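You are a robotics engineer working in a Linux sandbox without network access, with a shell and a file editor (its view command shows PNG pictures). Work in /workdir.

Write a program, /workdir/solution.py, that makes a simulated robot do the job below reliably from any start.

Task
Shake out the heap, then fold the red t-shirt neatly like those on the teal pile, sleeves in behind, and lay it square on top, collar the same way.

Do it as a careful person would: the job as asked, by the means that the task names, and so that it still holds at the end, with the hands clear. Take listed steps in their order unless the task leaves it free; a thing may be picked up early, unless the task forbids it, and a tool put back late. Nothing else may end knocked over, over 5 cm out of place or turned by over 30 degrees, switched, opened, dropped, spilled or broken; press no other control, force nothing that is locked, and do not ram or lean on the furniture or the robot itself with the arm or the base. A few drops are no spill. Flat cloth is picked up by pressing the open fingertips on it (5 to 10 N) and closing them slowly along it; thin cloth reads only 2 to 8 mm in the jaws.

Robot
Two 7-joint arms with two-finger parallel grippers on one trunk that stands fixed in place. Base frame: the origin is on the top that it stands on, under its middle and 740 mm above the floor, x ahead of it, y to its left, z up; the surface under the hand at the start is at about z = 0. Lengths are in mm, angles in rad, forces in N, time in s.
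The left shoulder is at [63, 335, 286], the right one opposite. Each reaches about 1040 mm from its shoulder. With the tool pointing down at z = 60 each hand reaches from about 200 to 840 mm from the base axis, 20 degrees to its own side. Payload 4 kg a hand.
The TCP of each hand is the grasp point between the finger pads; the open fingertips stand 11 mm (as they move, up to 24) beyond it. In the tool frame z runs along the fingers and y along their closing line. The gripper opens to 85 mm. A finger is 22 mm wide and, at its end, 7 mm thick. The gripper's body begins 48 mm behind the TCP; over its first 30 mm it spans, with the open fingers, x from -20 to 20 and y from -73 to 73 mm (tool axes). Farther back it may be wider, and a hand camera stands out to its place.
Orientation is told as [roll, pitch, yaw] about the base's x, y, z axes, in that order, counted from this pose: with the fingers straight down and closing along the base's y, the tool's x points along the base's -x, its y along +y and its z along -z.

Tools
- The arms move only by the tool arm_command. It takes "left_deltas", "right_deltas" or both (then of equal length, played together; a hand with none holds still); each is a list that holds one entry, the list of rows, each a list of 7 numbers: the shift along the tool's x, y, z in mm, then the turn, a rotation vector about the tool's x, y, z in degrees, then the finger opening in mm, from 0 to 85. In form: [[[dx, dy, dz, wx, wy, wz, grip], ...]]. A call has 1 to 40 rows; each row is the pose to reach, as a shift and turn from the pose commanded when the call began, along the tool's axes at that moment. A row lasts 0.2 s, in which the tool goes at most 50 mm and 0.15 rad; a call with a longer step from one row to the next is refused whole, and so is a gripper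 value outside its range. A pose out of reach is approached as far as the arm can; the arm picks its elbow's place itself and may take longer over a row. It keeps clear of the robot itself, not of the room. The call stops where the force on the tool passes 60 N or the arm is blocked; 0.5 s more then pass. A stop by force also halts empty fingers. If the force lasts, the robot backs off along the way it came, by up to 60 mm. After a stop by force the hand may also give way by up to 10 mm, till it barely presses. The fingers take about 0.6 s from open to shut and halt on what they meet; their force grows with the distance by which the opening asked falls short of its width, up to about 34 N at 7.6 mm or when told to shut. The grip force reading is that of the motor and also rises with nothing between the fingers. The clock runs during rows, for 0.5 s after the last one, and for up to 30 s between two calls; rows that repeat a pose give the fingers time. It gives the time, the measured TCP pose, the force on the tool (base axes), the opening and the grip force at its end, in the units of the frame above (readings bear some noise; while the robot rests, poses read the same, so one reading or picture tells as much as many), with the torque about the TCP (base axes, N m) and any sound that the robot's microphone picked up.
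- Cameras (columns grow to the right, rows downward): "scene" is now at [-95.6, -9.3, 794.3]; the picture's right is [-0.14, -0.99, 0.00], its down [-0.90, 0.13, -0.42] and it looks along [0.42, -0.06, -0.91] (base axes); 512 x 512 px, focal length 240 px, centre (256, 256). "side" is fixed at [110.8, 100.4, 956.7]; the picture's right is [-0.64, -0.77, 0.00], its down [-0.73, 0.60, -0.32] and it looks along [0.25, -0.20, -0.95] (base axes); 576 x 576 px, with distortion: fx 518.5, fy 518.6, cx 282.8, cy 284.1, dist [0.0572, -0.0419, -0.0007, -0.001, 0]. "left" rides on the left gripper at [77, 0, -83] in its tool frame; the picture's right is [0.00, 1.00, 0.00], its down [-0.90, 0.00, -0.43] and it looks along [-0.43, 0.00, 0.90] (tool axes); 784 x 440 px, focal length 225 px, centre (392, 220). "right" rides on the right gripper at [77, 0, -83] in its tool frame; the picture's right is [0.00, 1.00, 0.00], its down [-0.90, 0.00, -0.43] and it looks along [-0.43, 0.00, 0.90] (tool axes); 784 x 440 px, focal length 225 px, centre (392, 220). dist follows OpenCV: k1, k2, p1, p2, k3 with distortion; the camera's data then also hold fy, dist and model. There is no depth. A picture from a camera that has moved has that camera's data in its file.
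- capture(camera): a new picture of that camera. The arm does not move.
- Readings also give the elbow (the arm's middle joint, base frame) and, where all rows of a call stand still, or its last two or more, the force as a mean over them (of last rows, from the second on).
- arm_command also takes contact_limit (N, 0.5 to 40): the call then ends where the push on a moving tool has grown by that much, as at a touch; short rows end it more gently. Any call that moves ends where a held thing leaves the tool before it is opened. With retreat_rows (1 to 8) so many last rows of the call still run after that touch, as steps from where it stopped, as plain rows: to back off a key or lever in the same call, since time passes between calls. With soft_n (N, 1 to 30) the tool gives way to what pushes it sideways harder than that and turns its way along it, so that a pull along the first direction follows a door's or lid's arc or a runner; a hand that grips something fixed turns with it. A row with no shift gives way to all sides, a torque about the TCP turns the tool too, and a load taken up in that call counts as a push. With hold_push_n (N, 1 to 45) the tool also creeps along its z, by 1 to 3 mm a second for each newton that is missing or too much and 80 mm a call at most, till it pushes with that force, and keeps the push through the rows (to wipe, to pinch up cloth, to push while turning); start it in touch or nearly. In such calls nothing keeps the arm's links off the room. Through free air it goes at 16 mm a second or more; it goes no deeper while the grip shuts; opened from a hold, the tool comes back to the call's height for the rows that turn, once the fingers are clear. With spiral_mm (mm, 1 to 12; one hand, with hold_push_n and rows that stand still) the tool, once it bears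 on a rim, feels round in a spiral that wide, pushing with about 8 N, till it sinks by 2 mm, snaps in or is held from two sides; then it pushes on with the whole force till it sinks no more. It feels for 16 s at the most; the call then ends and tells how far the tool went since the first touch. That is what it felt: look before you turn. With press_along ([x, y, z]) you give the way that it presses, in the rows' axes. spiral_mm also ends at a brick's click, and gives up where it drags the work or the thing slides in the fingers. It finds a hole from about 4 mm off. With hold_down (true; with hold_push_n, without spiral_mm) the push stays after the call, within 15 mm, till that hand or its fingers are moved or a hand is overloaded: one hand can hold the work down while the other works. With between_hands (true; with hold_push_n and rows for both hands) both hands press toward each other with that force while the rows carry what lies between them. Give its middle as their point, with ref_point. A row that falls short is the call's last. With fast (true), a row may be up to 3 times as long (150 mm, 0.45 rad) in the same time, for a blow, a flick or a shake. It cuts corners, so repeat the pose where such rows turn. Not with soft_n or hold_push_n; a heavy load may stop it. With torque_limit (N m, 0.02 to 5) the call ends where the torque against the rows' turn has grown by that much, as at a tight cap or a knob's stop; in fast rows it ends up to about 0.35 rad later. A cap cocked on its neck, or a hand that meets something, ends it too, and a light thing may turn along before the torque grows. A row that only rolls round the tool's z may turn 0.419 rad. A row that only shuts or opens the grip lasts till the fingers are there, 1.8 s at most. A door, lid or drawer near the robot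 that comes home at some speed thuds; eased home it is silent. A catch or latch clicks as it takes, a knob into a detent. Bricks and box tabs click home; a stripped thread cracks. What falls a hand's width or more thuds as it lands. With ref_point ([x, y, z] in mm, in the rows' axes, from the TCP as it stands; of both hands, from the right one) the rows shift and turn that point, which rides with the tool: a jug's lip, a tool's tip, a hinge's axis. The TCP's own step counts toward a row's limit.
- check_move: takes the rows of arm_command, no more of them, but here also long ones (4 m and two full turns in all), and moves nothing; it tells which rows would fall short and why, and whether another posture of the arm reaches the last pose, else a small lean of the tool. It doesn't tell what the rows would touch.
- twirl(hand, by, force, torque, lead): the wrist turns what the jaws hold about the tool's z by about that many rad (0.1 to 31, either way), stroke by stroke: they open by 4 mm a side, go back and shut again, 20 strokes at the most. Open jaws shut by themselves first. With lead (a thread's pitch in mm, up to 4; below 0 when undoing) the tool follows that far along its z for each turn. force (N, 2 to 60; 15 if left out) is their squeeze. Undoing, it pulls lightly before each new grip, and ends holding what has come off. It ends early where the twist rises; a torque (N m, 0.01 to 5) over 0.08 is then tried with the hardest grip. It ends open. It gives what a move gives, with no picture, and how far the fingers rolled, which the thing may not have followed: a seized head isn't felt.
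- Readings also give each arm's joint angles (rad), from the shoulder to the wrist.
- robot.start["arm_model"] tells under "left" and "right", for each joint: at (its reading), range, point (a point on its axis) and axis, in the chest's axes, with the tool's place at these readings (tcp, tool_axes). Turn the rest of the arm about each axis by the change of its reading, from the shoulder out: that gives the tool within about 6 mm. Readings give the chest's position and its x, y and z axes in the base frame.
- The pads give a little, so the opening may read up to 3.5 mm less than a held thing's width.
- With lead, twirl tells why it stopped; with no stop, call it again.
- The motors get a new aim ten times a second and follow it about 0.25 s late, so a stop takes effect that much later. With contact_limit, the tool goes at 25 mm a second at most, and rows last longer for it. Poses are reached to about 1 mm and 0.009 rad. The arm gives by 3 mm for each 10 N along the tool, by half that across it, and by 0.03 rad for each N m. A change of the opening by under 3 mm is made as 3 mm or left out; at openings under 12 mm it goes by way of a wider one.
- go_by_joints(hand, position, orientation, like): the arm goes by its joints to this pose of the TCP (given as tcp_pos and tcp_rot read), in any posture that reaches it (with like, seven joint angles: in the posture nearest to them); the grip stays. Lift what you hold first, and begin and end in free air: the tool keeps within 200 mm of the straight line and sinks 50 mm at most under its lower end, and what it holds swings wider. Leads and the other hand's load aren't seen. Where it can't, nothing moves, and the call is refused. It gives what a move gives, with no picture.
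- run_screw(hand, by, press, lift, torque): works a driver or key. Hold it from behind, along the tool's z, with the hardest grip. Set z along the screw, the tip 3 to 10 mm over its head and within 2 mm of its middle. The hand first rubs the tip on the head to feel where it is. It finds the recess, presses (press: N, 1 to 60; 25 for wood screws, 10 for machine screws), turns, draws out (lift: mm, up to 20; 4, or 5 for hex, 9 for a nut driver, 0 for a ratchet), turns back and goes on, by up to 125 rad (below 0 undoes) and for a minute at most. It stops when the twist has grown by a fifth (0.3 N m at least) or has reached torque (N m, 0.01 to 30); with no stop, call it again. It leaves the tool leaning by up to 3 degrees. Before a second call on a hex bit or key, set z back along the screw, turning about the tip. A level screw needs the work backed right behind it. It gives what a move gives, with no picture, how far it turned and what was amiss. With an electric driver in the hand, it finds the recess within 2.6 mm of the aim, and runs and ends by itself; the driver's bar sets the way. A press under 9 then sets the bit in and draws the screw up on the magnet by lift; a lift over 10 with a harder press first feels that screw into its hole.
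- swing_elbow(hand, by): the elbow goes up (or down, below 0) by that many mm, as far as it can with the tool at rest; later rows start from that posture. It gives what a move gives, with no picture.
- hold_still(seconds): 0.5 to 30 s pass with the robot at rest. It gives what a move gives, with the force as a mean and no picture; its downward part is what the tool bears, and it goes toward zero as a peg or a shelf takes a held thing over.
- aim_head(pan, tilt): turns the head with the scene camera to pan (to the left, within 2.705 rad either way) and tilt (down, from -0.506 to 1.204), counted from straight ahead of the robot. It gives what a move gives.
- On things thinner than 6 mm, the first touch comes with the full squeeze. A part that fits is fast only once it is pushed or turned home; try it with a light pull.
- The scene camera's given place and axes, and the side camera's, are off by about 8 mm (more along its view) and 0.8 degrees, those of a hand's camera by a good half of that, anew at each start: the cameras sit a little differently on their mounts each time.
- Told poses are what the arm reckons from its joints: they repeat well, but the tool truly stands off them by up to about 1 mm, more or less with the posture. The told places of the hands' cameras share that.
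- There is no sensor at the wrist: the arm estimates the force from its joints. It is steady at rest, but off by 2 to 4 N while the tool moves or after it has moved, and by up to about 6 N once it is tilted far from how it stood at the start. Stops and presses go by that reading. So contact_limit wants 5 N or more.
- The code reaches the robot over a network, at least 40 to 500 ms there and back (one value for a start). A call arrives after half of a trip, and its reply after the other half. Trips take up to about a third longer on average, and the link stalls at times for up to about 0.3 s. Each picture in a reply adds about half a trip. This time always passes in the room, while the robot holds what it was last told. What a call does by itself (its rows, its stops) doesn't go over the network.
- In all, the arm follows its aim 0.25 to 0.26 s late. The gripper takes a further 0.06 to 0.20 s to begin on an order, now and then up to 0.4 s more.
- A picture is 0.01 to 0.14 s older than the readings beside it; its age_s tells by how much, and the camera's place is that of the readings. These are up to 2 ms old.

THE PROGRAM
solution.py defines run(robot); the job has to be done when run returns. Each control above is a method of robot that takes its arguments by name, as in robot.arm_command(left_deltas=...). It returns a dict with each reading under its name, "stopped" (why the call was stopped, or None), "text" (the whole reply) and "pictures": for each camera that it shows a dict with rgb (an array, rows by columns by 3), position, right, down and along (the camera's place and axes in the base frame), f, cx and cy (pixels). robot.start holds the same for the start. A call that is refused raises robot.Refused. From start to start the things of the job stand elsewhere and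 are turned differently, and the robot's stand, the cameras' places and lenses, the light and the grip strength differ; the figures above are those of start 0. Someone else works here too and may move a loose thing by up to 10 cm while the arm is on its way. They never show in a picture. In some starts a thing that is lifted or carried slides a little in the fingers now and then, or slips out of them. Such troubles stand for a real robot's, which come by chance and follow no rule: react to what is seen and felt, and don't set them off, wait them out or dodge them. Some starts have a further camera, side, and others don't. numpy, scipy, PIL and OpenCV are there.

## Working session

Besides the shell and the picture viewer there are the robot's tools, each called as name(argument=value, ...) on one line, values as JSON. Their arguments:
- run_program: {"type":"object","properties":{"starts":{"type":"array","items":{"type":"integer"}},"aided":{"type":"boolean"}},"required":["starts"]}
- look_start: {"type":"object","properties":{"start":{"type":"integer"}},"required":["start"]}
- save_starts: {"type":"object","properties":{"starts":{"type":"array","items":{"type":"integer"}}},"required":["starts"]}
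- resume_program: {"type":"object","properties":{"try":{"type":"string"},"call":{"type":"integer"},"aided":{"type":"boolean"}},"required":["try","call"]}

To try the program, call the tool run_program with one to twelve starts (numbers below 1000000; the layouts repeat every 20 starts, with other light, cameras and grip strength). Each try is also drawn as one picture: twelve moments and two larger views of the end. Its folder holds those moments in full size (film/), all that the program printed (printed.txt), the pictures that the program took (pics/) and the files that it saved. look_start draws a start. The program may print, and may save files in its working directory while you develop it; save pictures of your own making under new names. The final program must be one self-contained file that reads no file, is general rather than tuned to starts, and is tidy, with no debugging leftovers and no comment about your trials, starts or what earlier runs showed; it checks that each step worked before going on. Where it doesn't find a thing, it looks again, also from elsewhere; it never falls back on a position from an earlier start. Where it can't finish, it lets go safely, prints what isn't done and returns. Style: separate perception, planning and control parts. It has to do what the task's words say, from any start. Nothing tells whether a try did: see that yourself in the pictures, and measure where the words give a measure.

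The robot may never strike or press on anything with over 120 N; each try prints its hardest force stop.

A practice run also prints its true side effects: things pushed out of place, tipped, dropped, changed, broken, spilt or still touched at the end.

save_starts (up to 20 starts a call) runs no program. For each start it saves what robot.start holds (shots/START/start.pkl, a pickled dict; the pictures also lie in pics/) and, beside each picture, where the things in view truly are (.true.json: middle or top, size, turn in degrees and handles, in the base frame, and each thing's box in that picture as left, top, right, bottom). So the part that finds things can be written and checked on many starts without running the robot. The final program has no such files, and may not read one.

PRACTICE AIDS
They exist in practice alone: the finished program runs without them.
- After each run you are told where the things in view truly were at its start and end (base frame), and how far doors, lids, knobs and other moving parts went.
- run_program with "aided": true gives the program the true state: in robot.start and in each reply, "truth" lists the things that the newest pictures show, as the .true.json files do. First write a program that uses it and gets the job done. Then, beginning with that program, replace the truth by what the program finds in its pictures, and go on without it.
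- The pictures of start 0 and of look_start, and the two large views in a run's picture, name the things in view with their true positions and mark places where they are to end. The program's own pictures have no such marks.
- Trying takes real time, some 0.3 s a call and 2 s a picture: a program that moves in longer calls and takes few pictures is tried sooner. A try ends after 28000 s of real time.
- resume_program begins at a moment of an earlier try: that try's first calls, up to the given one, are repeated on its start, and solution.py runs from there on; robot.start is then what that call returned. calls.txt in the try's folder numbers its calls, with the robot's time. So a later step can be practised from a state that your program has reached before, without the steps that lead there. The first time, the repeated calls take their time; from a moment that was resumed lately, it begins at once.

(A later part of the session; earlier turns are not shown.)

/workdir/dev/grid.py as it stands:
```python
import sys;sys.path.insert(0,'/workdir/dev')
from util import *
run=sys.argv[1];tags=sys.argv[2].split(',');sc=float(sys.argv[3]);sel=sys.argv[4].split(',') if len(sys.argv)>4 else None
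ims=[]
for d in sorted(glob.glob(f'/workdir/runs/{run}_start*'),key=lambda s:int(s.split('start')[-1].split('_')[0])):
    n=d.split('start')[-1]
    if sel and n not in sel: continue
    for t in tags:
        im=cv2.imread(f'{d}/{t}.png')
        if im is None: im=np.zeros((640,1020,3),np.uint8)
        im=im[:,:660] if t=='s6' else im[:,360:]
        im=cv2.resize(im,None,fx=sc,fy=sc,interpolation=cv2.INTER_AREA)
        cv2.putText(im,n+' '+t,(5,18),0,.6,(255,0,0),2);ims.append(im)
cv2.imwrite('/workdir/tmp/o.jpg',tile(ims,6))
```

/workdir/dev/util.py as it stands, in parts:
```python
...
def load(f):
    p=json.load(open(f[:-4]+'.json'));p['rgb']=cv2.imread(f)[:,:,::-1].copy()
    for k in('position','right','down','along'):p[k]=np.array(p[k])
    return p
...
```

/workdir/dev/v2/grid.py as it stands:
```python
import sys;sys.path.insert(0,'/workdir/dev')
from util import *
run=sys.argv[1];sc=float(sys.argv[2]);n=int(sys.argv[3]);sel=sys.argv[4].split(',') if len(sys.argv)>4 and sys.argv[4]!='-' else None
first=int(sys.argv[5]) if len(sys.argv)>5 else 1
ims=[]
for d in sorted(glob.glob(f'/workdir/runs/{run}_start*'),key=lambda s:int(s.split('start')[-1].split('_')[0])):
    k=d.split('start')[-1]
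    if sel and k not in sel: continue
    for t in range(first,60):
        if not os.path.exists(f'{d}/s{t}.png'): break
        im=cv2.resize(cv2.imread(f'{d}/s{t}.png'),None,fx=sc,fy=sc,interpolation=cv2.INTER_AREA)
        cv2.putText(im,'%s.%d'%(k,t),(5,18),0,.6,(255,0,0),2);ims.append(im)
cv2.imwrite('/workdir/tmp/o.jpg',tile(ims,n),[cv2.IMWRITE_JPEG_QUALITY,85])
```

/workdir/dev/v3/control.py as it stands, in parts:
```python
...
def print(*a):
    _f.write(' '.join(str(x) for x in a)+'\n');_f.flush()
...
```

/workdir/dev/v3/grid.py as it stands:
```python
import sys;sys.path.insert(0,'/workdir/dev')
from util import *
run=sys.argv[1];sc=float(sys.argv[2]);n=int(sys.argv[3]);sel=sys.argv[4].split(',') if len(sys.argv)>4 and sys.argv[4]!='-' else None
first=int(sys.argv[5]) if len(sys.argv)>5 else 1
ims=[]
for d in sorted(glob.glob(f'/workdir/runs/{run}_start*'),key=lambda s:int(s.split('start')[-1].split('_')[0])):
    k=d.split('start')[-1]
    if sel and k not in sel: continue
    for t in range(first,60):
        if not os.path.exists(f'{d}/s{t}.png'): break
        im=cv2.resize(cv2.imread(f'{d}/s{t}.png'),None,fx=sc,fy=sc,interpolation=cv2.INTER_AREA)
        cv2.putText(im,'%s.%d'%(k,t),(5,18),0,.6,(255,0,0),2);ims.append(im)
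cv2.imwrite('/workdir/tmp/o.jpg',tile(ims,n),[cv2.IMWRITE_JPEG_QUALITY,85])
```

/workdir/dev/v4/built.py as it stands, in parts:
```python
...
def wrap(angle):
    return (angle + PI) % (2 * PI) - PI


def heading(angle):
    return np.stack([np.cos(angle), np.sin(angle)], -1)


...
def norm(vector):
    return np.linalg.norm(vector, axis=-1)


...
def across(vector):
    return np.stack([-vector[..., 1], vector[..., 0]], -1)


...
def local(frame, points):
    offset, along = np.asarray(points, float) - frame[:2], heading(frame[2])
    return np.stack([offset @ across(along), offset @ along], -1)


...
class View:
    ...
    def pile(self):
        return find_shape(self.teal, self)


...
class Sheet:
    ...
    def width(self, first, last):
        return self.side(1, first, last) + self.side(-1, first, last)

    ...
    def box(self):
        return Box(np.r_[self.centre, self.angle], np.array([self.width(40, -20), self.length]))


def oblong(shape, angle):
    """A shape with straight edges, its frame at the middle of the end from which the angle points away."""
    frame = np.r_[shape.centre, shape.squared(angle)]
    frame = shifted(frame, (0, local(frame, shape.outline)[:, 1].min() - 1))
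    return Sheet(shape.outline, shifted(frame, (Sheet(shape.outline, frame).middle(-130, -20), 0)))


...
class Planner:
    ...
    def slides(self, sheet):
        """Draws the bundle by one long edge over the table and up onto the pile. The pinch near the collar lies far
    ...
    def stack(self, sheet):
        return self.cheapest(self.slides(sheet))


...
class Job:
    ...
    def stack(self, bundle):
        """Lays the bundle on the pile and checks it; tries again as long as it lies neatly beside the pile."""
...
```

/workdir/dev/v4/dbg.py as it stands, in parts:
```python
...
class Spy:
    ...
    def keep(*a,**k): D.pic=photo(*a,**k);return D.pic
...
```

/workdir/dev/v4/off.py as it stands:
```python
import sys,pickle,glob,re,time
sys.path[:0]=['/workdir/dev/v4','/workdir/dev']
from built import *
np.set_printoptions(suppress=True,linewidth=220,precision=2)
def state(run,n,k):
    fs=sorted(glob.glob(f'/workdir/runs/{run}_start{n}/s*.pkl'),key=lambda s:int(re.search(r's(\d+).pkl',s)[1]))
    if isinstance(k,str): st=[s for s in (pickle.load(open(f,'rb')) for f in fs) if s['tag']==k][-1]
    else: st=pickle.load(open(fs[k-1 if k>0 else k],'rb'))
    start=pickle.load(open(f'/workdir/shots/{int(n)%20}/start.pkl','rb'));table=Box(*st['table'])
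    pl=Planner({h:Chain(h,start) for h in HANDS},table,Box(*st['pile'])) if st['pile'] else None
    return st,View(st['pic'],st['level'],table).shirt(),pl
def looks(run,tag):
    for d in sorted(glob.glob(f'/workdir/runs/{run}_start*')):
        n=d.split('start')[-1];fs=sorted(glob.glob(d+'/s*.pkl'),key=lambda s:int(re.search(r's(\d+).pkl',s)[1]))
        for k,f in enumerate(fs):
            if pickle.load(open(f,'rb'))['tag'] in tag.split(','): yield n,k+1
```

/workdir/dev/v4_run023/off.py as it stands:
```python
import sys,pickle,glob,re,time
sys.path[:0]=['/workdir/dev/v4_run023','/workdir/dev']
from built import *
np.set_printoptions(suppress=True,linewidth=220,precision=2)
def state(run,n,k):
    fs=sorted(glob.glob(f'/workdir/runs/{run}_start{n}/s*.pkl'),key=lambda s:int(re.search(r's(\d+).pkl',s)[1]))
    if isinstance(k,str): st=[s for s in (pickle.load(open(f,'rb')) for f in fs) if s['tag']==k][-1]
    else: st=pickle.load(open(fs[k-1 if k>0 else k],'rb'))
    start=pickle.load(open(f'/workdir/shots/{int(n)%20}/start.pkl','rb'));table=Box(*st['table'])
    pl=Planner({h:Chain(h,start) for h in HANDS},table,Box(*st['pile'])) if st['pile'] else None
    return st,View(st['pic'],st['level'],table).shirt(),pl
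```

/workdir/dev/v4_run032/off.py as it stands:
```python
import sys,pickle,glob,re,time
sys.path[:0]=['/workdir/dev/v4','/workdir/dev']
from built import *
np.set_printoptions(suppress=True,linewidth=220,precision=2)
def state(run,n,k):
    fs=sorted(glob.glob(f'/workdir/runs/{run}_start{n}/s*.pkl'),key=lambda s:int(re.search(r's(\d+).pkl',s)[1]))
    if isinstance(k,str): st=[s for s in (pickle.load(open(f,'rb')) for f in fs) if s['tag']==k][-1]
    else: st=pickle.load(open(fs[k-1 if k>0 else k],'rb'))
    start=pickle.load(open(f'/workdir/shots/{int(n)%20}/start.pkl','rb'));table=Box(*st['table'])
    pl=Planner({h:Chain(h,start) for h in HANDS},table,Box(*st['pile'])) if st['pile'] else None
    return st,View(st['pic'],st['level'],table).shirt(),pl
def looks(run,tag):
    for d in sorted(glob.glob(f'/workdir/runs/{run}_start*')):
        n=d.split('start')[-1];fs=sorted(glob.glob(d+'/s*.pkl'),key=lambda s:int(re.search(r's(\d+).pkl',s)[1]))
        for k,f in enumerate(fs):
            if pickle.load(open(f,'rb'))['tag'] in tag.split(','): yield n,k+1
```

```bash
cd /workdir/dev/v4 && cat > t_p.py <<'EOF'
import glob,re,sys
name=sys.argv[1]
for run in sys.argv[2:]:
  for d in sorted(glob.glob(f'/workdir/runs/{run}_start*')):
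    L=open(d+'/log.txt').read().split('\n')
    for i,l in enumerate(L):
        if l.startswith('GESTURE '+name):
            order=re.search(r'#\d+ (\w+)',l)[1];R=[];res=''
            for m in L[i+1:]:
                if m.startswith('GESTURE') or m=='END': break
                if 'arm/pinch' in m or 'arm/perform' in m:
                    R.append((float(re.search(r'clk ([\d.]+)',m)[1]),{h:(int(z),int(f),float(w)) for h,z,f,w in re.findall(r'([lr]) \[-?\d+, -?\d+, (-?\d+)\] F\[-?\d+, -?\d+, (-?\d+)\] w([\d.]+)',m)},m))
                if m.startswith('MISAL'): res+=m[8:38]
                if m.startswith('CHECK'): res+=m[9:24]
                if m.startswith('TROUBLE'): res+=' T'
                if m.startswith('LOOK'): res+=m.split()[1]+' '
            held=[r for r in R[3:] if r[1][order[0]][2]<20]
            print(d[-11:].replace('start','').replace('s/',''),order,'t %.1f %.1f'%(R[1][0]-R[0][0],R[2][0]-R[1][0]),*['| z %d/%d %d/%d %d/%d w %.1f %.1f %.1f'%(*R[0][1][h][:2],*R[1][1][h][:2],*R[2][1][h][:2],R[2][1][h][2],R[3][1][h][2],held[-1][1][h][2] if held else 0) for h in order],'|',res)
EOF
python3 t_p.py stack 032 040; echo; python3 t_p.py cross 040; echo; python3 t_p.py first 040
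```

```text
032_21 rl t 1.0 2.3 | z 38/-1 32/1 30/7 w 8.2 7.4 7.4 | z 39/1 36/2 33/7 w 7.0 7.0 6.6 | s20 bundle 11011 L  T
032_25 rl t 1.2 6.0 | z 40/1 34/2 30/8 w 8.1 7.8 6.5 | z 40/1 34/0 30/7 w 7.8 7.8 7.1 | s17 bundle 11111 L  270 teal 270 off [-11.4   2.5 T
032_26 rl t 1.1 2.1 | z 39/1 34/1 32/8 w 6.8 6.5 6.0 | z 39/-1 34/-1 31/6 w 5.5 5.2 5.2 | s9 bundle 11111 L  248 teal 248 off [ -7.6 -10.1 T
032_28 lr t 1.4 2.6 | z 38/1 33/1 34/8 w 8.1 7.8 6.5 | z 38/0 33/0 31/8 w 6.8 6.5 5.9 | s12 bundle 11111 L  179 teal 179 off [1.5 2.7] 0. T
032_28 rl t 1.3 2.7 | z 39/2 36/1 34/7 w 6.8 6.8 5.6 | z 39/1 36/2 33/7 w 4.0 4.0 3.7 | s22 bundle 11111 L  24 teal 4 off [-6.  11.6] 0.1 T
032_31 rl t 1.0 2.6 | z 39/1 34/0 30/8 w 7.6 7.6 7.3 | z 40/0 33/0 31/8 w 6.8 6.8 6.5 | s9 bundle 11111 L  246 teal 246 off [-2.9  4.4]  T
032_31 rl t 1.0 2.8 | z 39/-2 33/-1 30/8 w 7.6 7.3 6.8 | z 39/2 35/1 30/7 w 4.9 4.9 4.3 | s22 bundle 11111 L  265 teal 265 off [-5.1 -2.3]  T
032_33 rl t 1.0 2.2 | z 39/-1 32/-1 30/7 w 4.8 4.8 4.8 | z 40/0 34/2 30/6 w 4.5 4.5 3.9 | s10 bundle 11111 L  247 teal 247 off [-5.3  4.6]  T
032_34 rl t 0.9 5.8 | z 39/0 33/0 30/8 w 6.8 6.8 6.8 | z 40/0 34/3 31/7 w 4.9 4.9 4.9 | s16 bundle 11111 L  319 teal 319 off [-3.  -4.3]  T
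032_35 rl t 1.0 2.2 | z 39/-1 33/0 30/9 w 6.9 6.3 5.9 | z 39/1 36/1 31/8 w 3.6 3.6 3.6 | s8 bundle 11111 L  307 teal 307 off [-5.2  5.8]  T
032_36 rl t 1.3 2.8 | z 39/0 34/0 30/7 w 4.5 4.5 4.5 | z 38/-1 32/0 30/9 w 7.7 7.7 7.2 | s10  T
40_120 rl t 1.0 5.8 | z 40/-1 33/0 30/8 w 7.2 7.2 6.9 | z 39/0 34/0 31/7 w 6.3 6.0 5.1 | s8 bundle 111111 L 16 off [-9.4  5.7] 0.03 [180.
040_41 rl t 1.1 6.0 | z 39/1 34/2 30/7 w 8.4 8.4 8.0 | z 39/1 34/1 30/8 w 7.2 6.8 6.4 | s11 bundle 111111 L 17 off [-7.  11.5] 0.02 [180.
040_42 rl t 1.2 2.4 | z 39/0 34/0 31/7 w 7.0 7.0 6.7 | z 39/1 34/1 31/8 w 7.8 7.0 6.3 | s8 bundle 111111 L 16 off [-3.2  4. ] 0.08 [177.
040_43 rl t 1.0 5.8 | z 39/-1 33/1 29/7 w 7.7 7.7 6.8 | z 39/0 33/0 32/7 w 6.8 6.8 6.4 | s10 bundle 111111 L 9 off [0.1 0.2] 0.05 [188.3 2
040_44 rl t 1.2 6.0 | z 39/-1 32/-1 31/7 w 7.0 6.7 6.4 | z 39/-1 34/0 30/7 w 8.3 7.7 4.5 | s8 bundle 111111 L 11 off [6.  6.9] 0.01 [179.  
040_47 rl t 0.9 2.6 | z 39/1 36/0 31/9 w 8.8 8.4 7.9 | z 39/-1 34/0 29/8 w 6.8 6.0 5.2 | s8 bundle 111111 L 11 off [ 8.4 -0.3] 0.00 [188.
040_48 lr t 1.1 5.9 | z 38/2 37/0 31/7 w 6.7 6.7 4.3 | z 38/1 32/1 33/7 w 6.7 6.7 6.1 | s8 bundle 011111 L T
040_48 rl t 1.1 5.9 | z 39/2 36/3 34/7 w 4.3 4.3 4.3 | z 39/2 36/1 30/6 w 6.4 4.9 4.3 | s22 bundle 111111 L 36 off [-1.8 23.3] 0.11 [188. T
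040_49 rl t 1.2 6.2 | z 39/3 37/3 33/7 w 4.4 4.4 4.1 | z 38/-3 31/-1 30/7 w 6.5 6.1 5.4 | s12 bundle 111111 L 41 off [-6.3 22.1] 0.20 [183. T
040_49 rl t 1.3 2.6 | z 39/1 34/1 30/7 w 6.1 6.1 6.1 | z 38/-1 31/-2 30/7 w 7.5 7.1 6.5 | s24 bundle 111111 L 29 off [-2.6 15.2] 0.12 [187. T
040_53 rl t 1.4 2.7 | z 39/-1 34/1 30/7 w 8.4 8.4 7.6 | z 37/-2 32/-1 29/7 w 8.0 7.6 6.0 | s8 bundle 111111 L 7 off [0.9 2.1] 0.02 [174.  2
040_57 rl t 1.2 2.6 | z 39/0 34/0 30/8 w 8.0 8.0 7.6 | z 39/0 34/1 30/8 w 5.2 5.2 5.2 | s8 bundle 111111 L 9 off [-0.3 -5. ] 0.01 [186.9

40_120 rl t 1.0 5.8 | z 31/-1 26/1 29/7 w 4.8 4.5 3.9 | z 32/1 26/0 28/7 w 3.9 3.6 3.6 | s7 bundle 111111 L
040_41 lr t 1.1 6.0 | z 32/2 30/2 28/7 w 0.0 0.0 0.0 | z 32/2 29/1 28/7 w 6.4 3.6 3.6 |  Ts9 strip 1111 L 41
040_41 lr t 1.1 6.0 | z 32/0 29/5 29/7 w 2.0 2.0 2.0 | z 32/0 28/2 28/7 w 6.0 4.4 4.0 | s10 bundle 111111 L
040_42 lr t 1.2 6.0 | z 32/2 30/1 28/7 w 7.0 6.7 6.3 | z 32/-1 27/1 28/7 w 6.3 5.9 4.8 | s7 bundle 111111 L
040_43 rl t 1.0 5.8 | z 32/0 28/2 27/7 w 4.8 4.0 4.0 | z 32/0 27/3 29/7 w 5.9 4.4 4.4 | s9 bundle 111111 L
040_44 rl t 1.3 6.0 | z 30/-1 27/4 30/7 w 6.1 6.1 4.8 | z 32/0 26/1 28/7 w 3.8 3.5 3.5 | s7 bundle 111111 L
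040_47 rl t 1.0 2.6 | z 32/-1 26/2 28/8 w 4.0 3.6 3.6 | z 33/0 26/0 27/7 w 4.3 4.3 4.0 | s7 bundle 111111 L
040_48 lr t 1.1 1.5 | z 31/0 27/4 28/7 w 3.2 2.9 2.9 | z 32/2 29/2 28/6 w 2.3 2.3 2.0 | s7 bundle 111111 L
040_48 lr t 1.0 6.1 | z 32/1 29/1 27/7 w 4.3 4.1 4.1 | z 32/2 30/2 28/7 w 4.3 4.3 4.3 | s21 bundle 111111 L
040_49 lr t 1.3 2.7 | z 31/-2 26/3 28/7 w 4.1 4.1 3.7 | z 31/2 28/1 28/7 w 3.7 3.7 3.7 | s11 bundle 111111 L
040_49 lr t 1.4 6.0 | z 31/-2 26/1 28/7 w 6.5 4.1 4.1 | z 32/1 28/2 28/7 w 6.8 6.1 4.8 | s23 bundle 111111 L
040_51 lr t 1.1 5.9 | z 32/0 28/2 29/7 w 4.8 4.4 4.4 | z 32/1 29/2 28/7 w 3.6 3.6 3.2 | s8 bundle 111110 Lstrip 0011 L 20 T
040_53 rl t 1.3 6.1 | z 31/1 28/5 29/7 w 3.2 3.2 3.2 | z 32/0 28/1 27/7 w 7.2 6.4 6.0 | s7 bundle 111111 L
040_57 rl t 1.2 6.0 | z 32/0 27/3 29/8 w 4.0 4.0 3.6 | z 32/-1 27/4 28/8 w 7.2 6.4 6.0 | s7 bundle 111111 L

40_120 lr t 1.0 5.9 | z 31/1 27/2 27/7 w 4.8 3.3 2.7 | z 30/-2 25/2 26/8 w 3.6 3.6 3.6 | s5 half 1111 L 425
040_41 rl t 1.2 2.6 | z 31/1 26/2 27/8 w 4.0 4.0 3.6 | z 31/1 28/1 26/6 w 2.4 2.4 2.0 | s7 half 1111 L 434
040_42 lr t 1.2 1.6 | z 31/1 26/2 27/7 w 3.3 3.3 3.3 | z 31/0 26/-1 26/9 w 3.0 3.0 2.2 | s5 half 1111 L 430
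040_43 rl t 0.9 5.8 | z 31/3 28/2 26/7 w 4.0 4.0 4.0 | z 31/0 26/1 26/7 w 4.4 4.0 4.0 | s7 half 1111 L 432
040_44 lr t 1.2 6.1 | z 30/0 27/0 26/7 w 6.1 3.2 3.2 | z 30/0 26/2 26/8 w 4.8 4.8 4.5 | s5 half 1111 L 434
040_47 rl t 1.1 5.7 | z 31/0 27/0 26/6 w 4.0 4.0 3.6 | z 31/-1 26/1 26/8 w 2.9 2.4 2.4 | s5 half 1111 L 431
040_48 lr t 1.1 5.9 | z 31/0 25/2 26/6 w 4.3 4.3 4.1 | z 31/2 28/2 27/7 w 3.5 3.5 3.2 | s5 half 1111 L 435
040_48 lr t 1.1 2.3 | z 30/2 28/1 26/7 w 3.2 3.2 3.2 | z 31/2 28/2 27/7 w 3.2 3.2 3.2 | s19 half 1111 L 436
040_49 lr t 1.3 6.1 | z 31/-1 26/0 26/8 w 4.8 4.4 4.1 | z 29/1 28/5 28/7 w 3.1 3.1 3.1 | s9 half 1111 L 432
040_49 lr t 1.3 6.1 | z 30/-1 27/3 27/9 w 3.7 3.7 3.7 | z 30/2 28/2 28/7 w 6.1 3.7 3.1 | s21 half 1111 L 429
040_51 lr t 1.2 2.7 | z 31/1 28/1 26/6 w 3.6 3.6 3.2 | z 31/1 26/1 27/6 w 2.9 2.9 2.9 | s6 half 1111 L 432
040_53 lr t 1.4 2.6 | z 31/0 26/1 26/8 w 3.6 3.6 3.6 | z 31/0 26/3 27/6 w 3.2 3.2 2.8 | s5 half 1111 L 425
040_57 lr t 1.3 2.4 | z 31/0 26/2 26/9 w 3.6 3.6 3.2 | z 32/-1 26/2 27/7 w 3.2 3.2 2.8 | s5 half 1111 L 422
040_59 lr t 1.1 5.8 | z 31/2 27/2 27/7 w 7.3 6.5 4.1 | z 31/0 26/3 27/7 w 3.2 2.7 2.7 | s7 half 1110 L 424 T
040_59 lr t 1.0 5.7 | z 31/-1 26/4 26/7 w 3.5 3.2 3.2 | z 31/0 27/2 27/7 w 2.4 2.4 2.4 | s11 half 1100 L 427 T
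```

```bash
cd /workdir/dev/v4 && cat > t_s3.py <<'EOF'
from off import *
rows=[]
for run in ['032','040']:
 for n,k in looks(run,'stack'):
    s0,h0,_=state(run,n,k-1);s1,h1,pl=state(run,n,k);B=oblong(h0,s0['angle']);S=oblong(h1,pl.pile.frame[2]);p=pl.stack(B)
    F=[];
    for h,P in p.motion.paths.items():
        a=B.angle+P[:,3]-P[1,3];i=p.motion.marks[[0,-2]]
        F.append([*(P[i,4:]*across(heading(a[i]))).sum(1),*(P[i,4:]*heading(a[i])).sum(1)])
    F=np.array(F);df=F[:,1]-F[:,0];da=F[:,3]-F[:,2]
    off=local(pl.pile.frame,S.box().frame[:2]);red=local(pl.pile.frame,np.array(s1['truth']['centre'][:2]));red0=local(B.box().frame,np.array(s0['truth']['centre'][:2]))
    ax=off[0]+(4 if run=='032' else 0)
    turn=wrap(B.angle-pl.pile.frame[2])
    rows.append([*df,*da,turn,wrap(S.angle-pl.pile.frame[2]),ax,off[1],S.width(40,-20)-B.width(40,-20)])
    print(run,n,k,''.join(h[0] for h in p.motion.paths),np.array(rows[-1]),red0.round(),red.round())
R=np.array(rows);np.save('/workdir/tmp/slides.npy',R)
EOF
python3 t_s3.py; python3 - <<'EOF'
import numpy as np
np.set_printoptions(suppress=True,precision=3,linewidth=200)
R=np.load('/workdir/tmp/slides.npy');keep=np.ones(len(R),bool);keep[[10]]=False
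R=R[keep]
for name,X in dict(sumA=np.c_[R[:,2]+R[:,3]],difF=np.c_[R[:,1]-R[:,0]],turn=np.c_[R[:,4]],sumF=np.c_[R[:,0]+R[:,1]],both=np.c_[R[:,2]+R[:,3],R[:,1]-R[:,0]],At=np.c_[R[:,2]+R[:,3],R[:,4]]).items():
    X=np.c_[X,np.ones(len(R))]
    for j,t in((5,'rot'),(6,'across'),(7,'along')):
        c=np.linalg.lstsq(X,R[:,j],rcond=None)[0];print(name,t,c,'sd %.3f -> %.3f'%(R[:,j].std(),(R[:,j]-X@c).std()))
EOF
```

```text
032 21 20 rl [-0.05  0.62 -0.05  0.05 -0.45  0.05  7.05  3.13 -4.57] [5. 9.] [ 6. 13.]
032 25 17 rl [ 0.72  0.12 -0.15 -0.    0.56  0.1  -7.35  2.53  2.27] [-4. 11.] [-12.  19.]
032 26 9 rl [  0.93   0.12  -0.15   0.     0.09  -0.03  -3.58 -10.11  -5.5 ] [-12.   8.] [-8.  7.]
032 28 12 lr [ 0.46  0.22  0.1   0.08 -1.9   0.04  5.51  2.68 -2.97] [-3.  4.] [-2.  8.]
032 28 22 rl [-0.1   0.61  0.23  0.48 -1.11  0.1  -2.01 11.63  3.37] [-3.  7.] [-11.  18.]
032 31 9 rl [-0.03  0.64 -0.02  0.3  -1.24  0.08  1.08  4.37 -6.15] [3. 6.] [ 2. 15.]
032 31 22 rl [-0.03  0.64 -0.11  0.3  -0.98 -0.03 -1.14 -2.26  0.51] [-3.  6.] [-9.  4.]
032 33 10 rl [ 0.11  0.8  -0.05  0.14 -0.1   0.01 -1.29  4.6  -7.13] [-3. 15.] [-9. 17.]
032 34 16 rl [ 0.59  0.12 -0.14  0.    0.21  0.    0.97 -4.32 -5.69] [3. 7.] [-5.  5.]
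032 35 8 rl [  0.71   0.13   0.15   0.14  -0.11   0.02  -1.23   5.79 -12.29] [ 0. 11.] [-3. 11.]
032 36 10 rl [  0.55   0.13   0.17   0.14  -0.28   0.22 -12.89  11.14  12.66] [4. 1.] [-15.  31.]
040 120 8 rl [ 0.65  0.15  0.15  0.1   0.03  0.03 -9.4   5.71  7.85] [-6.  1.] [-2.  4.]
040 41 11 rl [-0.06  0.5   0.23  0.25  0.62  0.02 -7.04 11.49  0.35] [2. 8.] [ 1. 14.]
040 42 8 rl [ 0.04  0.66  0.06  0.38 -1.02  0.08 -3.21  4.05  2.71] [-2. 10.] [ 1. 19.]
040 43 10 rl [ 0.7   0.12  0.16  0.   -0.63  0.05  0.15  0.23 -8.28] [-5.  5.] [-4. 10.]
040 44 8 rl [ 0.9   0.12  0.08 -0.    0.08  0.01  5.98  6.88 -6.12] [-10.  10.] [-5.  9.]
040 47 8 rl [ 0.56  0.12  0.15 -0.   -0.48  0.    8.42 -0.28 -0.27] [ 3. 11.] [11. 11.]
040 48 8 lr [ 0.46  0.22  0.2   0.23 -1.86  0.18 -2.91 22.08  8.9 ] [5. 7.] [-8. 33.]
040 48 22 rl [-0.09  0.77 -0.    0.47 -1.14  0.11 -1.77 23.26 -2.48] [-5. 15.] [-8. 29.]
040 49 12 rl [-0.02  1.08  0.18  0.78 -1.72  0.2  -6.27 22.05  0.12] [-0.  8.] [-2. 42.]
040 49 24 rl [ 0.01  1.07  0.26  0.79 -1.74  0.12 -2.65 15.16 -2.87] [-3. 13.] [ 3. 32.]
040 53 8 rl [ 0.12  0.84 -0.    0.44 -0.64  0.02  0.87  2.12 -6.32] [1. 9.] [ 1. 15.]
040 57 8 rl [ 0.93  0.12 -0.23  0.    0.75  0.01 -0.32 -4.97  1.16] [-1. 10.] [ 1. 10.]
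sumA rot [0.119 0.022] sd 0.060 -> 0.045
sumA across [-4.024  0.174] sd 4.537 -> 4.338
sumA along [20.017  0.298] sd 8.637 -> 5.568
difF rot [0.036 0.051] sd 0.060 -> 0.054
difF across [-0.842 -0.827] sd 4.537 -> 4.501
difF along [6.696 5.018] sd 8.637 -> 7.349
turn rot [-0.046  0.028] sd 0.060 -> 0.047
turn across [-0.713 -1.329] sd 4.537 -> 4.500
turn along [-5.912  2.291] sd 8.637 -> 7.204
sumF rot [0.006 0.05 ] sd 0.060 -> 0.060
sumF across [-2.519  1.064] sd 4.537 -> 4.512
sumF along [-5.139  9.758] sd 8.637 -> 8.583
both rot [ 0.132 -0.009  0.02 ] sd 0.060 -> 0.045
both across [-5.614  1.093  0.491] sd 4.537 -> 4.307
both along [20.614 -0.411  0.179] sd 8.637 -> 5.565
At rot [ 0.08  -0.024  0.019] sd 0.060 -> 0.043
At across [-9.46  -3.313 -0.275] sd 4.537 -> 3.861
At along [18.79  -0.747  0.196] sd 8.637 -> 5.550
```

View /workdir/runs/040_start57/film.png

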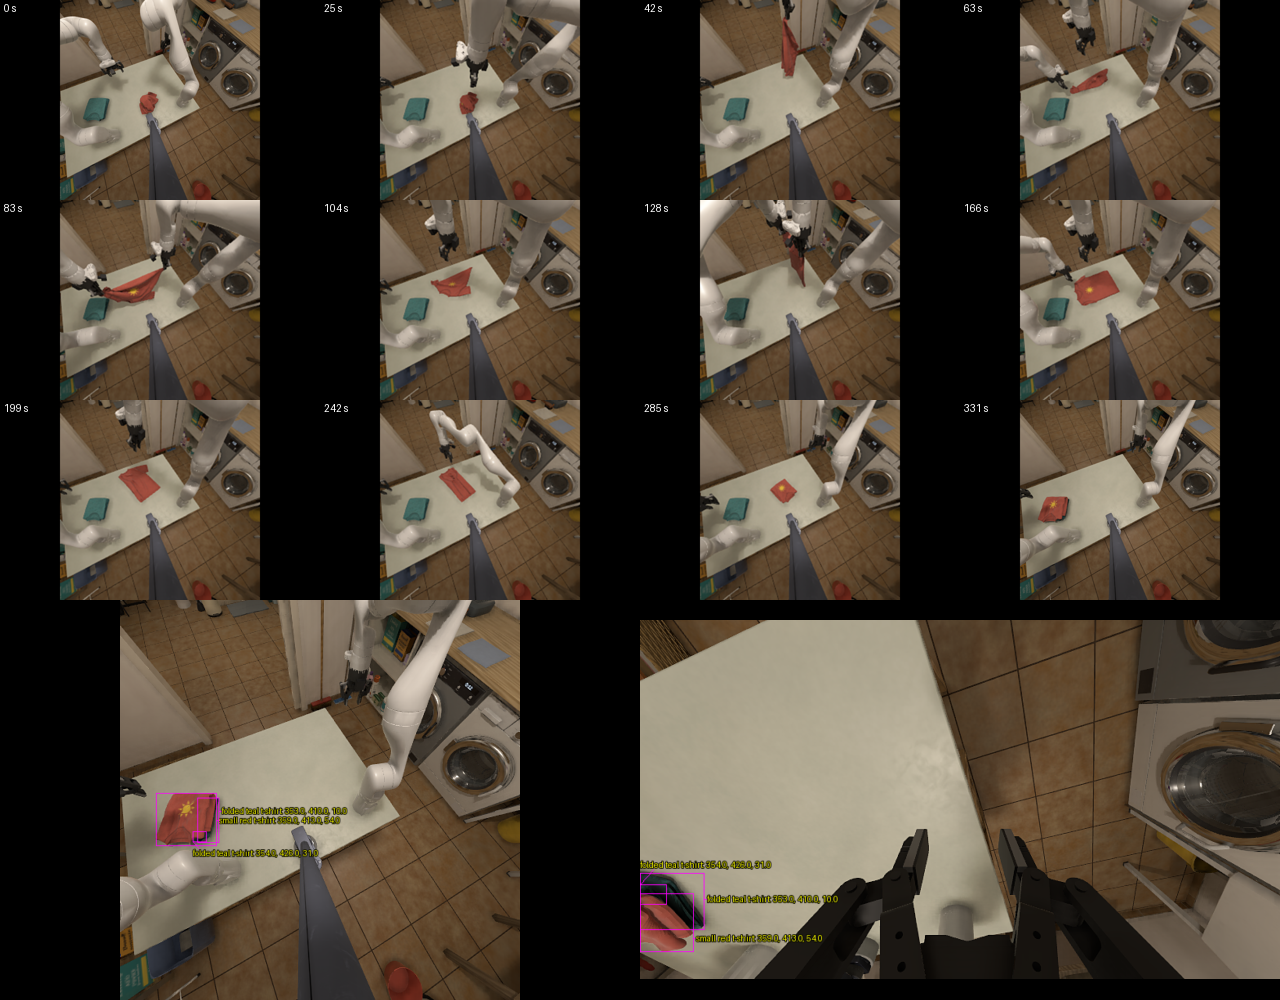

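```bash
cd /workdir/dev/v4 && rm -f /workdir/tmp/o.jpg && python3 ../v3/grid.py 040 0.4 9 59,51,48,49; ls /workdir/runs/040_start57/film; grep -E '^(GESTURE|CHECK)' /workdir/runs/040_start59/log.txt | cut -c1-150
```

```text
00_0s.png
01_25s.png
02_42s.png
03_63s.png
04_83s.png
05_104s.png
06_128s.png
07_166s.png
08_199s.png
09_242s.png
10_285s.png
11_331s.png
GESTURE draw #8 l cost 2 motion 1 grips [[242.0, -125.0]] to [481.   5.] -105
GESTURE stretch #22 lr cost 4 motion 0 grips [[580.0, 184.0], [419.0, -260.0]] to [425. -20.] -180
GESTURE spread #40 lr cost 9 motion 8 grips [[306.0, -8.0], [473.0, -203.0]] to [420. -35.] -90
GESTURE turn #55 lr cost 13 motion 8 grips [[307.0, -186.0], [563.0, -192.0]] to [427. -28.] -150
CHECK as_flat 1111111 L 431 w 395 315 311 over 69 em [  3.6 158.8] cr 0 sq -0.00 bot [ 3.  5.  3. -5. -3. -4.]
GESTURE spread #70 lr cost 8 motion 6 grips [[256.0, 32.0], [384.0, -189.0]] to [420. -35.] -90
CHECK as_flat 1111111 L 409 w 310 310 313 over 24 em [ -4.6 143.9] cr 4 sq 0.01 bot [ 3.  4.  3. -1. -1. -2.]
GESTURE first side #85 lr cost 19 motion 14 grips [[529.0, 163.0], [538.0, -176.0]] to [496. -86.] -165
CHECK as_half 1110 L 424 w 328 259 250 over 83 em None cr 160 sq 0.00 bot [ -1.  -3.  -3.   2.   1. -18.]
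GESTURE draw #98 l cost 2 motion 1 grips [[269.0, 15.0]] to [481.   5.] -105
GESTURE stretch #112 lr cost 3 motion 1 grips [[574.0, 102.0], [428.0, -269.0]] to [425. -20.] -180
GESTURE corners #127 lr cost 27 motion 24 grips [[425.0, 188.0], [338.0, -124.0]] to [420. -55.] -90
CHECK as_flat 1111111 L 427 w 437 310 304 over 90 em [ -1.7 166. ] cr 64 sq 0.02 bot [  6.   4.   3.  -6. -10.  -9.]
GESTURE first side #142 lr cost 17 motion 12 grips [[547.0, -155.0], [213.0, -59.0]] to [420. -66.] -180
CHECK as_half 1100 L 427 w 278 271 292 over 58 em None cr 224 sq 0.00 bot [ -1.  -1.   1.  -7. -15. -24.]
```

View /workdir/tmp/o.jpg

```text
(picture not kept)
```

```bash
cd /workdir/dev/v4 && cat > t_g.py <<'EOF'
import glob,re,sys,json,numpy as np
for run in sys.argv[1:]:
  for d in sorted(glob.glob(f'/workdir/runs/{run}_start*')):
    out=[];T=None
    for l in open(d+'/log.txt'):
        if l.startswith('LOOK'): out.append('%s%s%s'%(re.search(r'area 0?([\d.]+)',l)[1],'c' if 'collar None' not in l else '','h' if 'hem 1' in l else ''))
        if l.startswith('   truth'): T=json.loads(l[9:])
        if l.startswith('GESTURE'):
            name=l.split()[1]
            if name in('second','cross','stack'): out.pop();continue
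            if name=='first': out.append('FOLD\n      ');continue
            G=np.array(eval(re.search(r'grips (\[\[.*\]\])',l)[1]));P=np.array(T['own_corners']+[T['neck']])[:,:2]
            lab=['+'.join(n for n,p in zip(['H1','H2','S1','S2','N'],P) if np.linalg.norm(p-g)<55) or '-' for g in G]
            out.append('%s(%s)'%(name,','.join(lab)))
    print(d[-11:],' '.join(out))
EOF
python3 t_g.py 032 040 | grep -vE '^\s*[.0-9ch ]*$'
```

```text
032_start21 .19 draw(S1) .37 stretch(H1,S1) .56c spread(-,-) .73h turn(H2,H1) .93ch spread(-,-) .90ch FOLD
       .25 draw(-) .26 draw(H2) .33 stretch(S2,H2) .54c spread(-,-) .86ch turn(H2,H1) .91ch spread(-,-) .85ch hem(H1,H2) .95ch FOLD
032_start22 .17 draw(S2) .27 stretch(H2+S1,S2) .28 draw(H2+S1) .27c stretch(H2,S2) .36 draw(S2) .41c stretch(S2,H2) .51 corners(H2,S1) .67c spread(-,-) .84ch hem(H1,H2) .83ch spread(-,-) .83ch FOLD
       .73c draw(N) .39 stretch(N,H2) .59 corners(N,H2) .56 corners(H1,S2) .90c spread(-,-) .84ch turn(H2,H1) .83ch corners(S1,N) .87h hem(H1,H2) .89ch FOLD
032_start25 .19 draw(S1) .43 stretch(S1,H1) .60c spread(-,-) .81c spread(-,-) .87h hem(H1,H2) .96ch FOLD
       .26 draw(-) .32 draw(H1+S2) .32 stretch(S2,S1) .71h hem(H1,H2) .91ch FOLD
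032_start26 .17 draw(S1) .37c stretch(S1,H1+S2) .69h turn(H2,H1) .87ch spread(-,S2) .85ch FOLD
       .27c draw(S1) .33 stretch(H1+H2,N) .42 draw(N) .31 stretch(N,H1) .54 corners(S1,H2) .99ch turn(H2,H1) .82ch spread(-,S2) .91ch FOLD
032_start28 .19 draw(S2) .37c stretch(S2,H2+S1) .62 draw(S1) .33c stretch(S1,H1+S2) .73h turn(H1,H2) .88ch turn(H2,H1) .92ch spread(-,-) .93ch FOLD
       .28c draw(H1+H2+N) .21 draw(S1) .35 stretch(S1,H1) .60c spread(H2,-) .60c spread(H2,-) .70h hem(H1,H2) .93ch FOLD
032_start29 .18 draw(S2) .36 stretch(S2,H2+S1) .57h turn(H2,H1) .83ch spread(-,-) .82ch hem(H1,H2) .86ch spread(-,-) .82ch hem(H1,H2) .86ch spread(-,-) .83ch draw(N) .39 stretch(N,H1) .62 draw(H1) .35 stretch(H1,S1+N) .35 draw(S1+N) .29 stretch(-,H1) .33 draw(H1) .30 stretch(H1,S1+N) .41 draw(S1+N) .28 stretch(-,H1) .35 draw(S1+N) .33 stretch(S1+N,H1) .41
032_start31 .18 draw(S1) .36 stretch(H1,S1) .58c spread(S1,-) .74c corners(-,H1) .88ch FOLD
       .27 draw(H1+N) .33 draw(H1) .36h draw(S2+N) .42 stretch(S2,H2+S1) .37 draw(S2) .35 stretch(H2,S2) .58c spread(-,-) .88ch turn(H2,H1) .93ch spread(-,-) .87ch FOLD
032_start32 .18 draw(S1) .31 stretch(S1,S2) .64h turn(H2,H1) .97ch spread(-,-) .82ch hem(H1,H2) .91ch FOLD
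       .23 draw(-) .24 draw(S2) .46 stretch(S2,H2) .59c spread(-,-) .84h turn(H2,H1) .89ch spread(-,-) .84ch hem(H1,H2) .94ch FOLD
032_start33 .19 draw(S1) .39 stretch(S1,S2) .72h turn(H2,H1) .87ch spread(-,S2) .90h hem(H1,H2) .93ch FOLD
       .26c draw(H1+H2+N) .34 stretch(N,-) .37 draw(N) .36c stretch(N,H1+H2) .35 draw(H1) .33 stretch(-,N) .26 draw(-) .34 stretch(-,N) .34 draw(-) .31 stretch(-,S1+N) .42
032_start34 .18 draw(S1) .33 stretch(S2,S1) .66h hem(H1,H2) .94ch FOLD
       .25 draw(H2) .25 draw(H1) .40 stretch(-,H1) .55 corners(S1+N,S2) .60h hem(H1,H2) .92ch FOLD
032_start35 .19 draw(S1) .39 stretch(S1,H1) .62c spread(-,-) .91ch FOLD
       .24 draw(H1+H2+N) .33c stretch(H2,N) .53 corners(H2,H1) .92ch turn(H2,H1) .89ch spread(-,S2) .85h hem(H1,H2) .91ch FOLD
032_start36 .18 draw(S2) .38 stretch(S2,H2+S1) .61h turn(H1,H2) .82ch turn(H2,H1) .87ch spread(S1,-) .87ch FOLD
       .27c draw(H2+N) .33 stretch(N,H1+H2) .34 draw(-) .30 stretch(H1,S1+N) .39 draw(H1) .33 stretch(-,S1+N) .40 draw(-) .32 stretch(N,-) .39 draw(-) .34 stretch(-,N) .39
40_start120 .18 draw(S1) .36 stretch(S1,H1) .60c spread(-,-) .84ch FOLD
040_start41 .19 draw(S1) .35 stretch(H1,S1) .58c spread(-,-) .87ch turn(H2,H1) .97ch spread(-,-) .86ch FOLD
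040_start42 .18 draw(S1) .30 stretch(H1,S1) .57c spread(S1,-) .83ch FOLD
040_start43 .18 draw(S1) .37c stretch(H1+S2,S1) .69h turn(H1,H2) .88h turn(H2,H1) .94ch spread(-,-) .87ch FOLD
040_start44 .19 draw(S1) .37c stretch(S1,H1) .58c spread(-,-) .90ch FOLD
040_start47 .18 draw(S1) .31 stretch(S1,H1) .66c spread(-,-) .90ch FOLD
040_start48 .19 draw(S1) .38 stretch(H1,S1) .57c spread(-,-) .84ch FOLD
       .25 draw(N) .26 draw(H1+H2) .38c stretch(N,H2) .53 corners(N,H2) .55 corners(N,H2) .56 draw(H2) .36c stretch(S2,H2) .54 corners(H2,S1) .65c spread(-,-) .80h hem(H1,H2) .89ch FOLD
040_start49 .18 draw(S1) .40 stretch(S1,H1) .51c spread(H2,-) .65 corners(H1,-) .94ch spread(-,-) .86ch turn(H2,H1) .93ch spread(-,S2) .86ch FOLD
       .26c draw(H1+H2+N) .33 draw(H2+S1+S2) .29h draw(H1+H2) .37 stretch(H2,S2) .60c spread(-,-) .88ch turn(H2,H1) .88ch spread(-,S2) .87h hem(H1,H2) .94ch FOLD
040_start51 .19 draw(S2) .34 stretch(S2,H2+S1) .63h turn(H2,H1) .89ch spread(-,-) .87ch FOLD
       .25 draw(H2) .28 stretch(N,H1+H2) .55 corners(H2,-) .60 draw(H2) .43 stretch(-,S2) .45 corners(S2,S1) .71c draw(N) .33 stretch(-,H1+H2) .44 corners(-,N) .64 corners(-,N) .66h hem(-,-) .68h draw(-) .39
040_start53 .18 draw(S1) .38 stretch(S1,H1) .58c spread(-,-) .85ch FOLD
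040_start57 .18 draw(S1) .35 stretch(S1,H1) .59c spread(-,-) .85ch FOLD
040_start59 .18 draw(S1) .37 stretch(H1,S1) .64c spread(-,-) .85ch turn(H2,H1) .93ch spread(-,-) .83ch FOLD
       .77h draw(H2) .33 stretch(N,H2) .54 corners(S2,H1) .96ch FOLD
```

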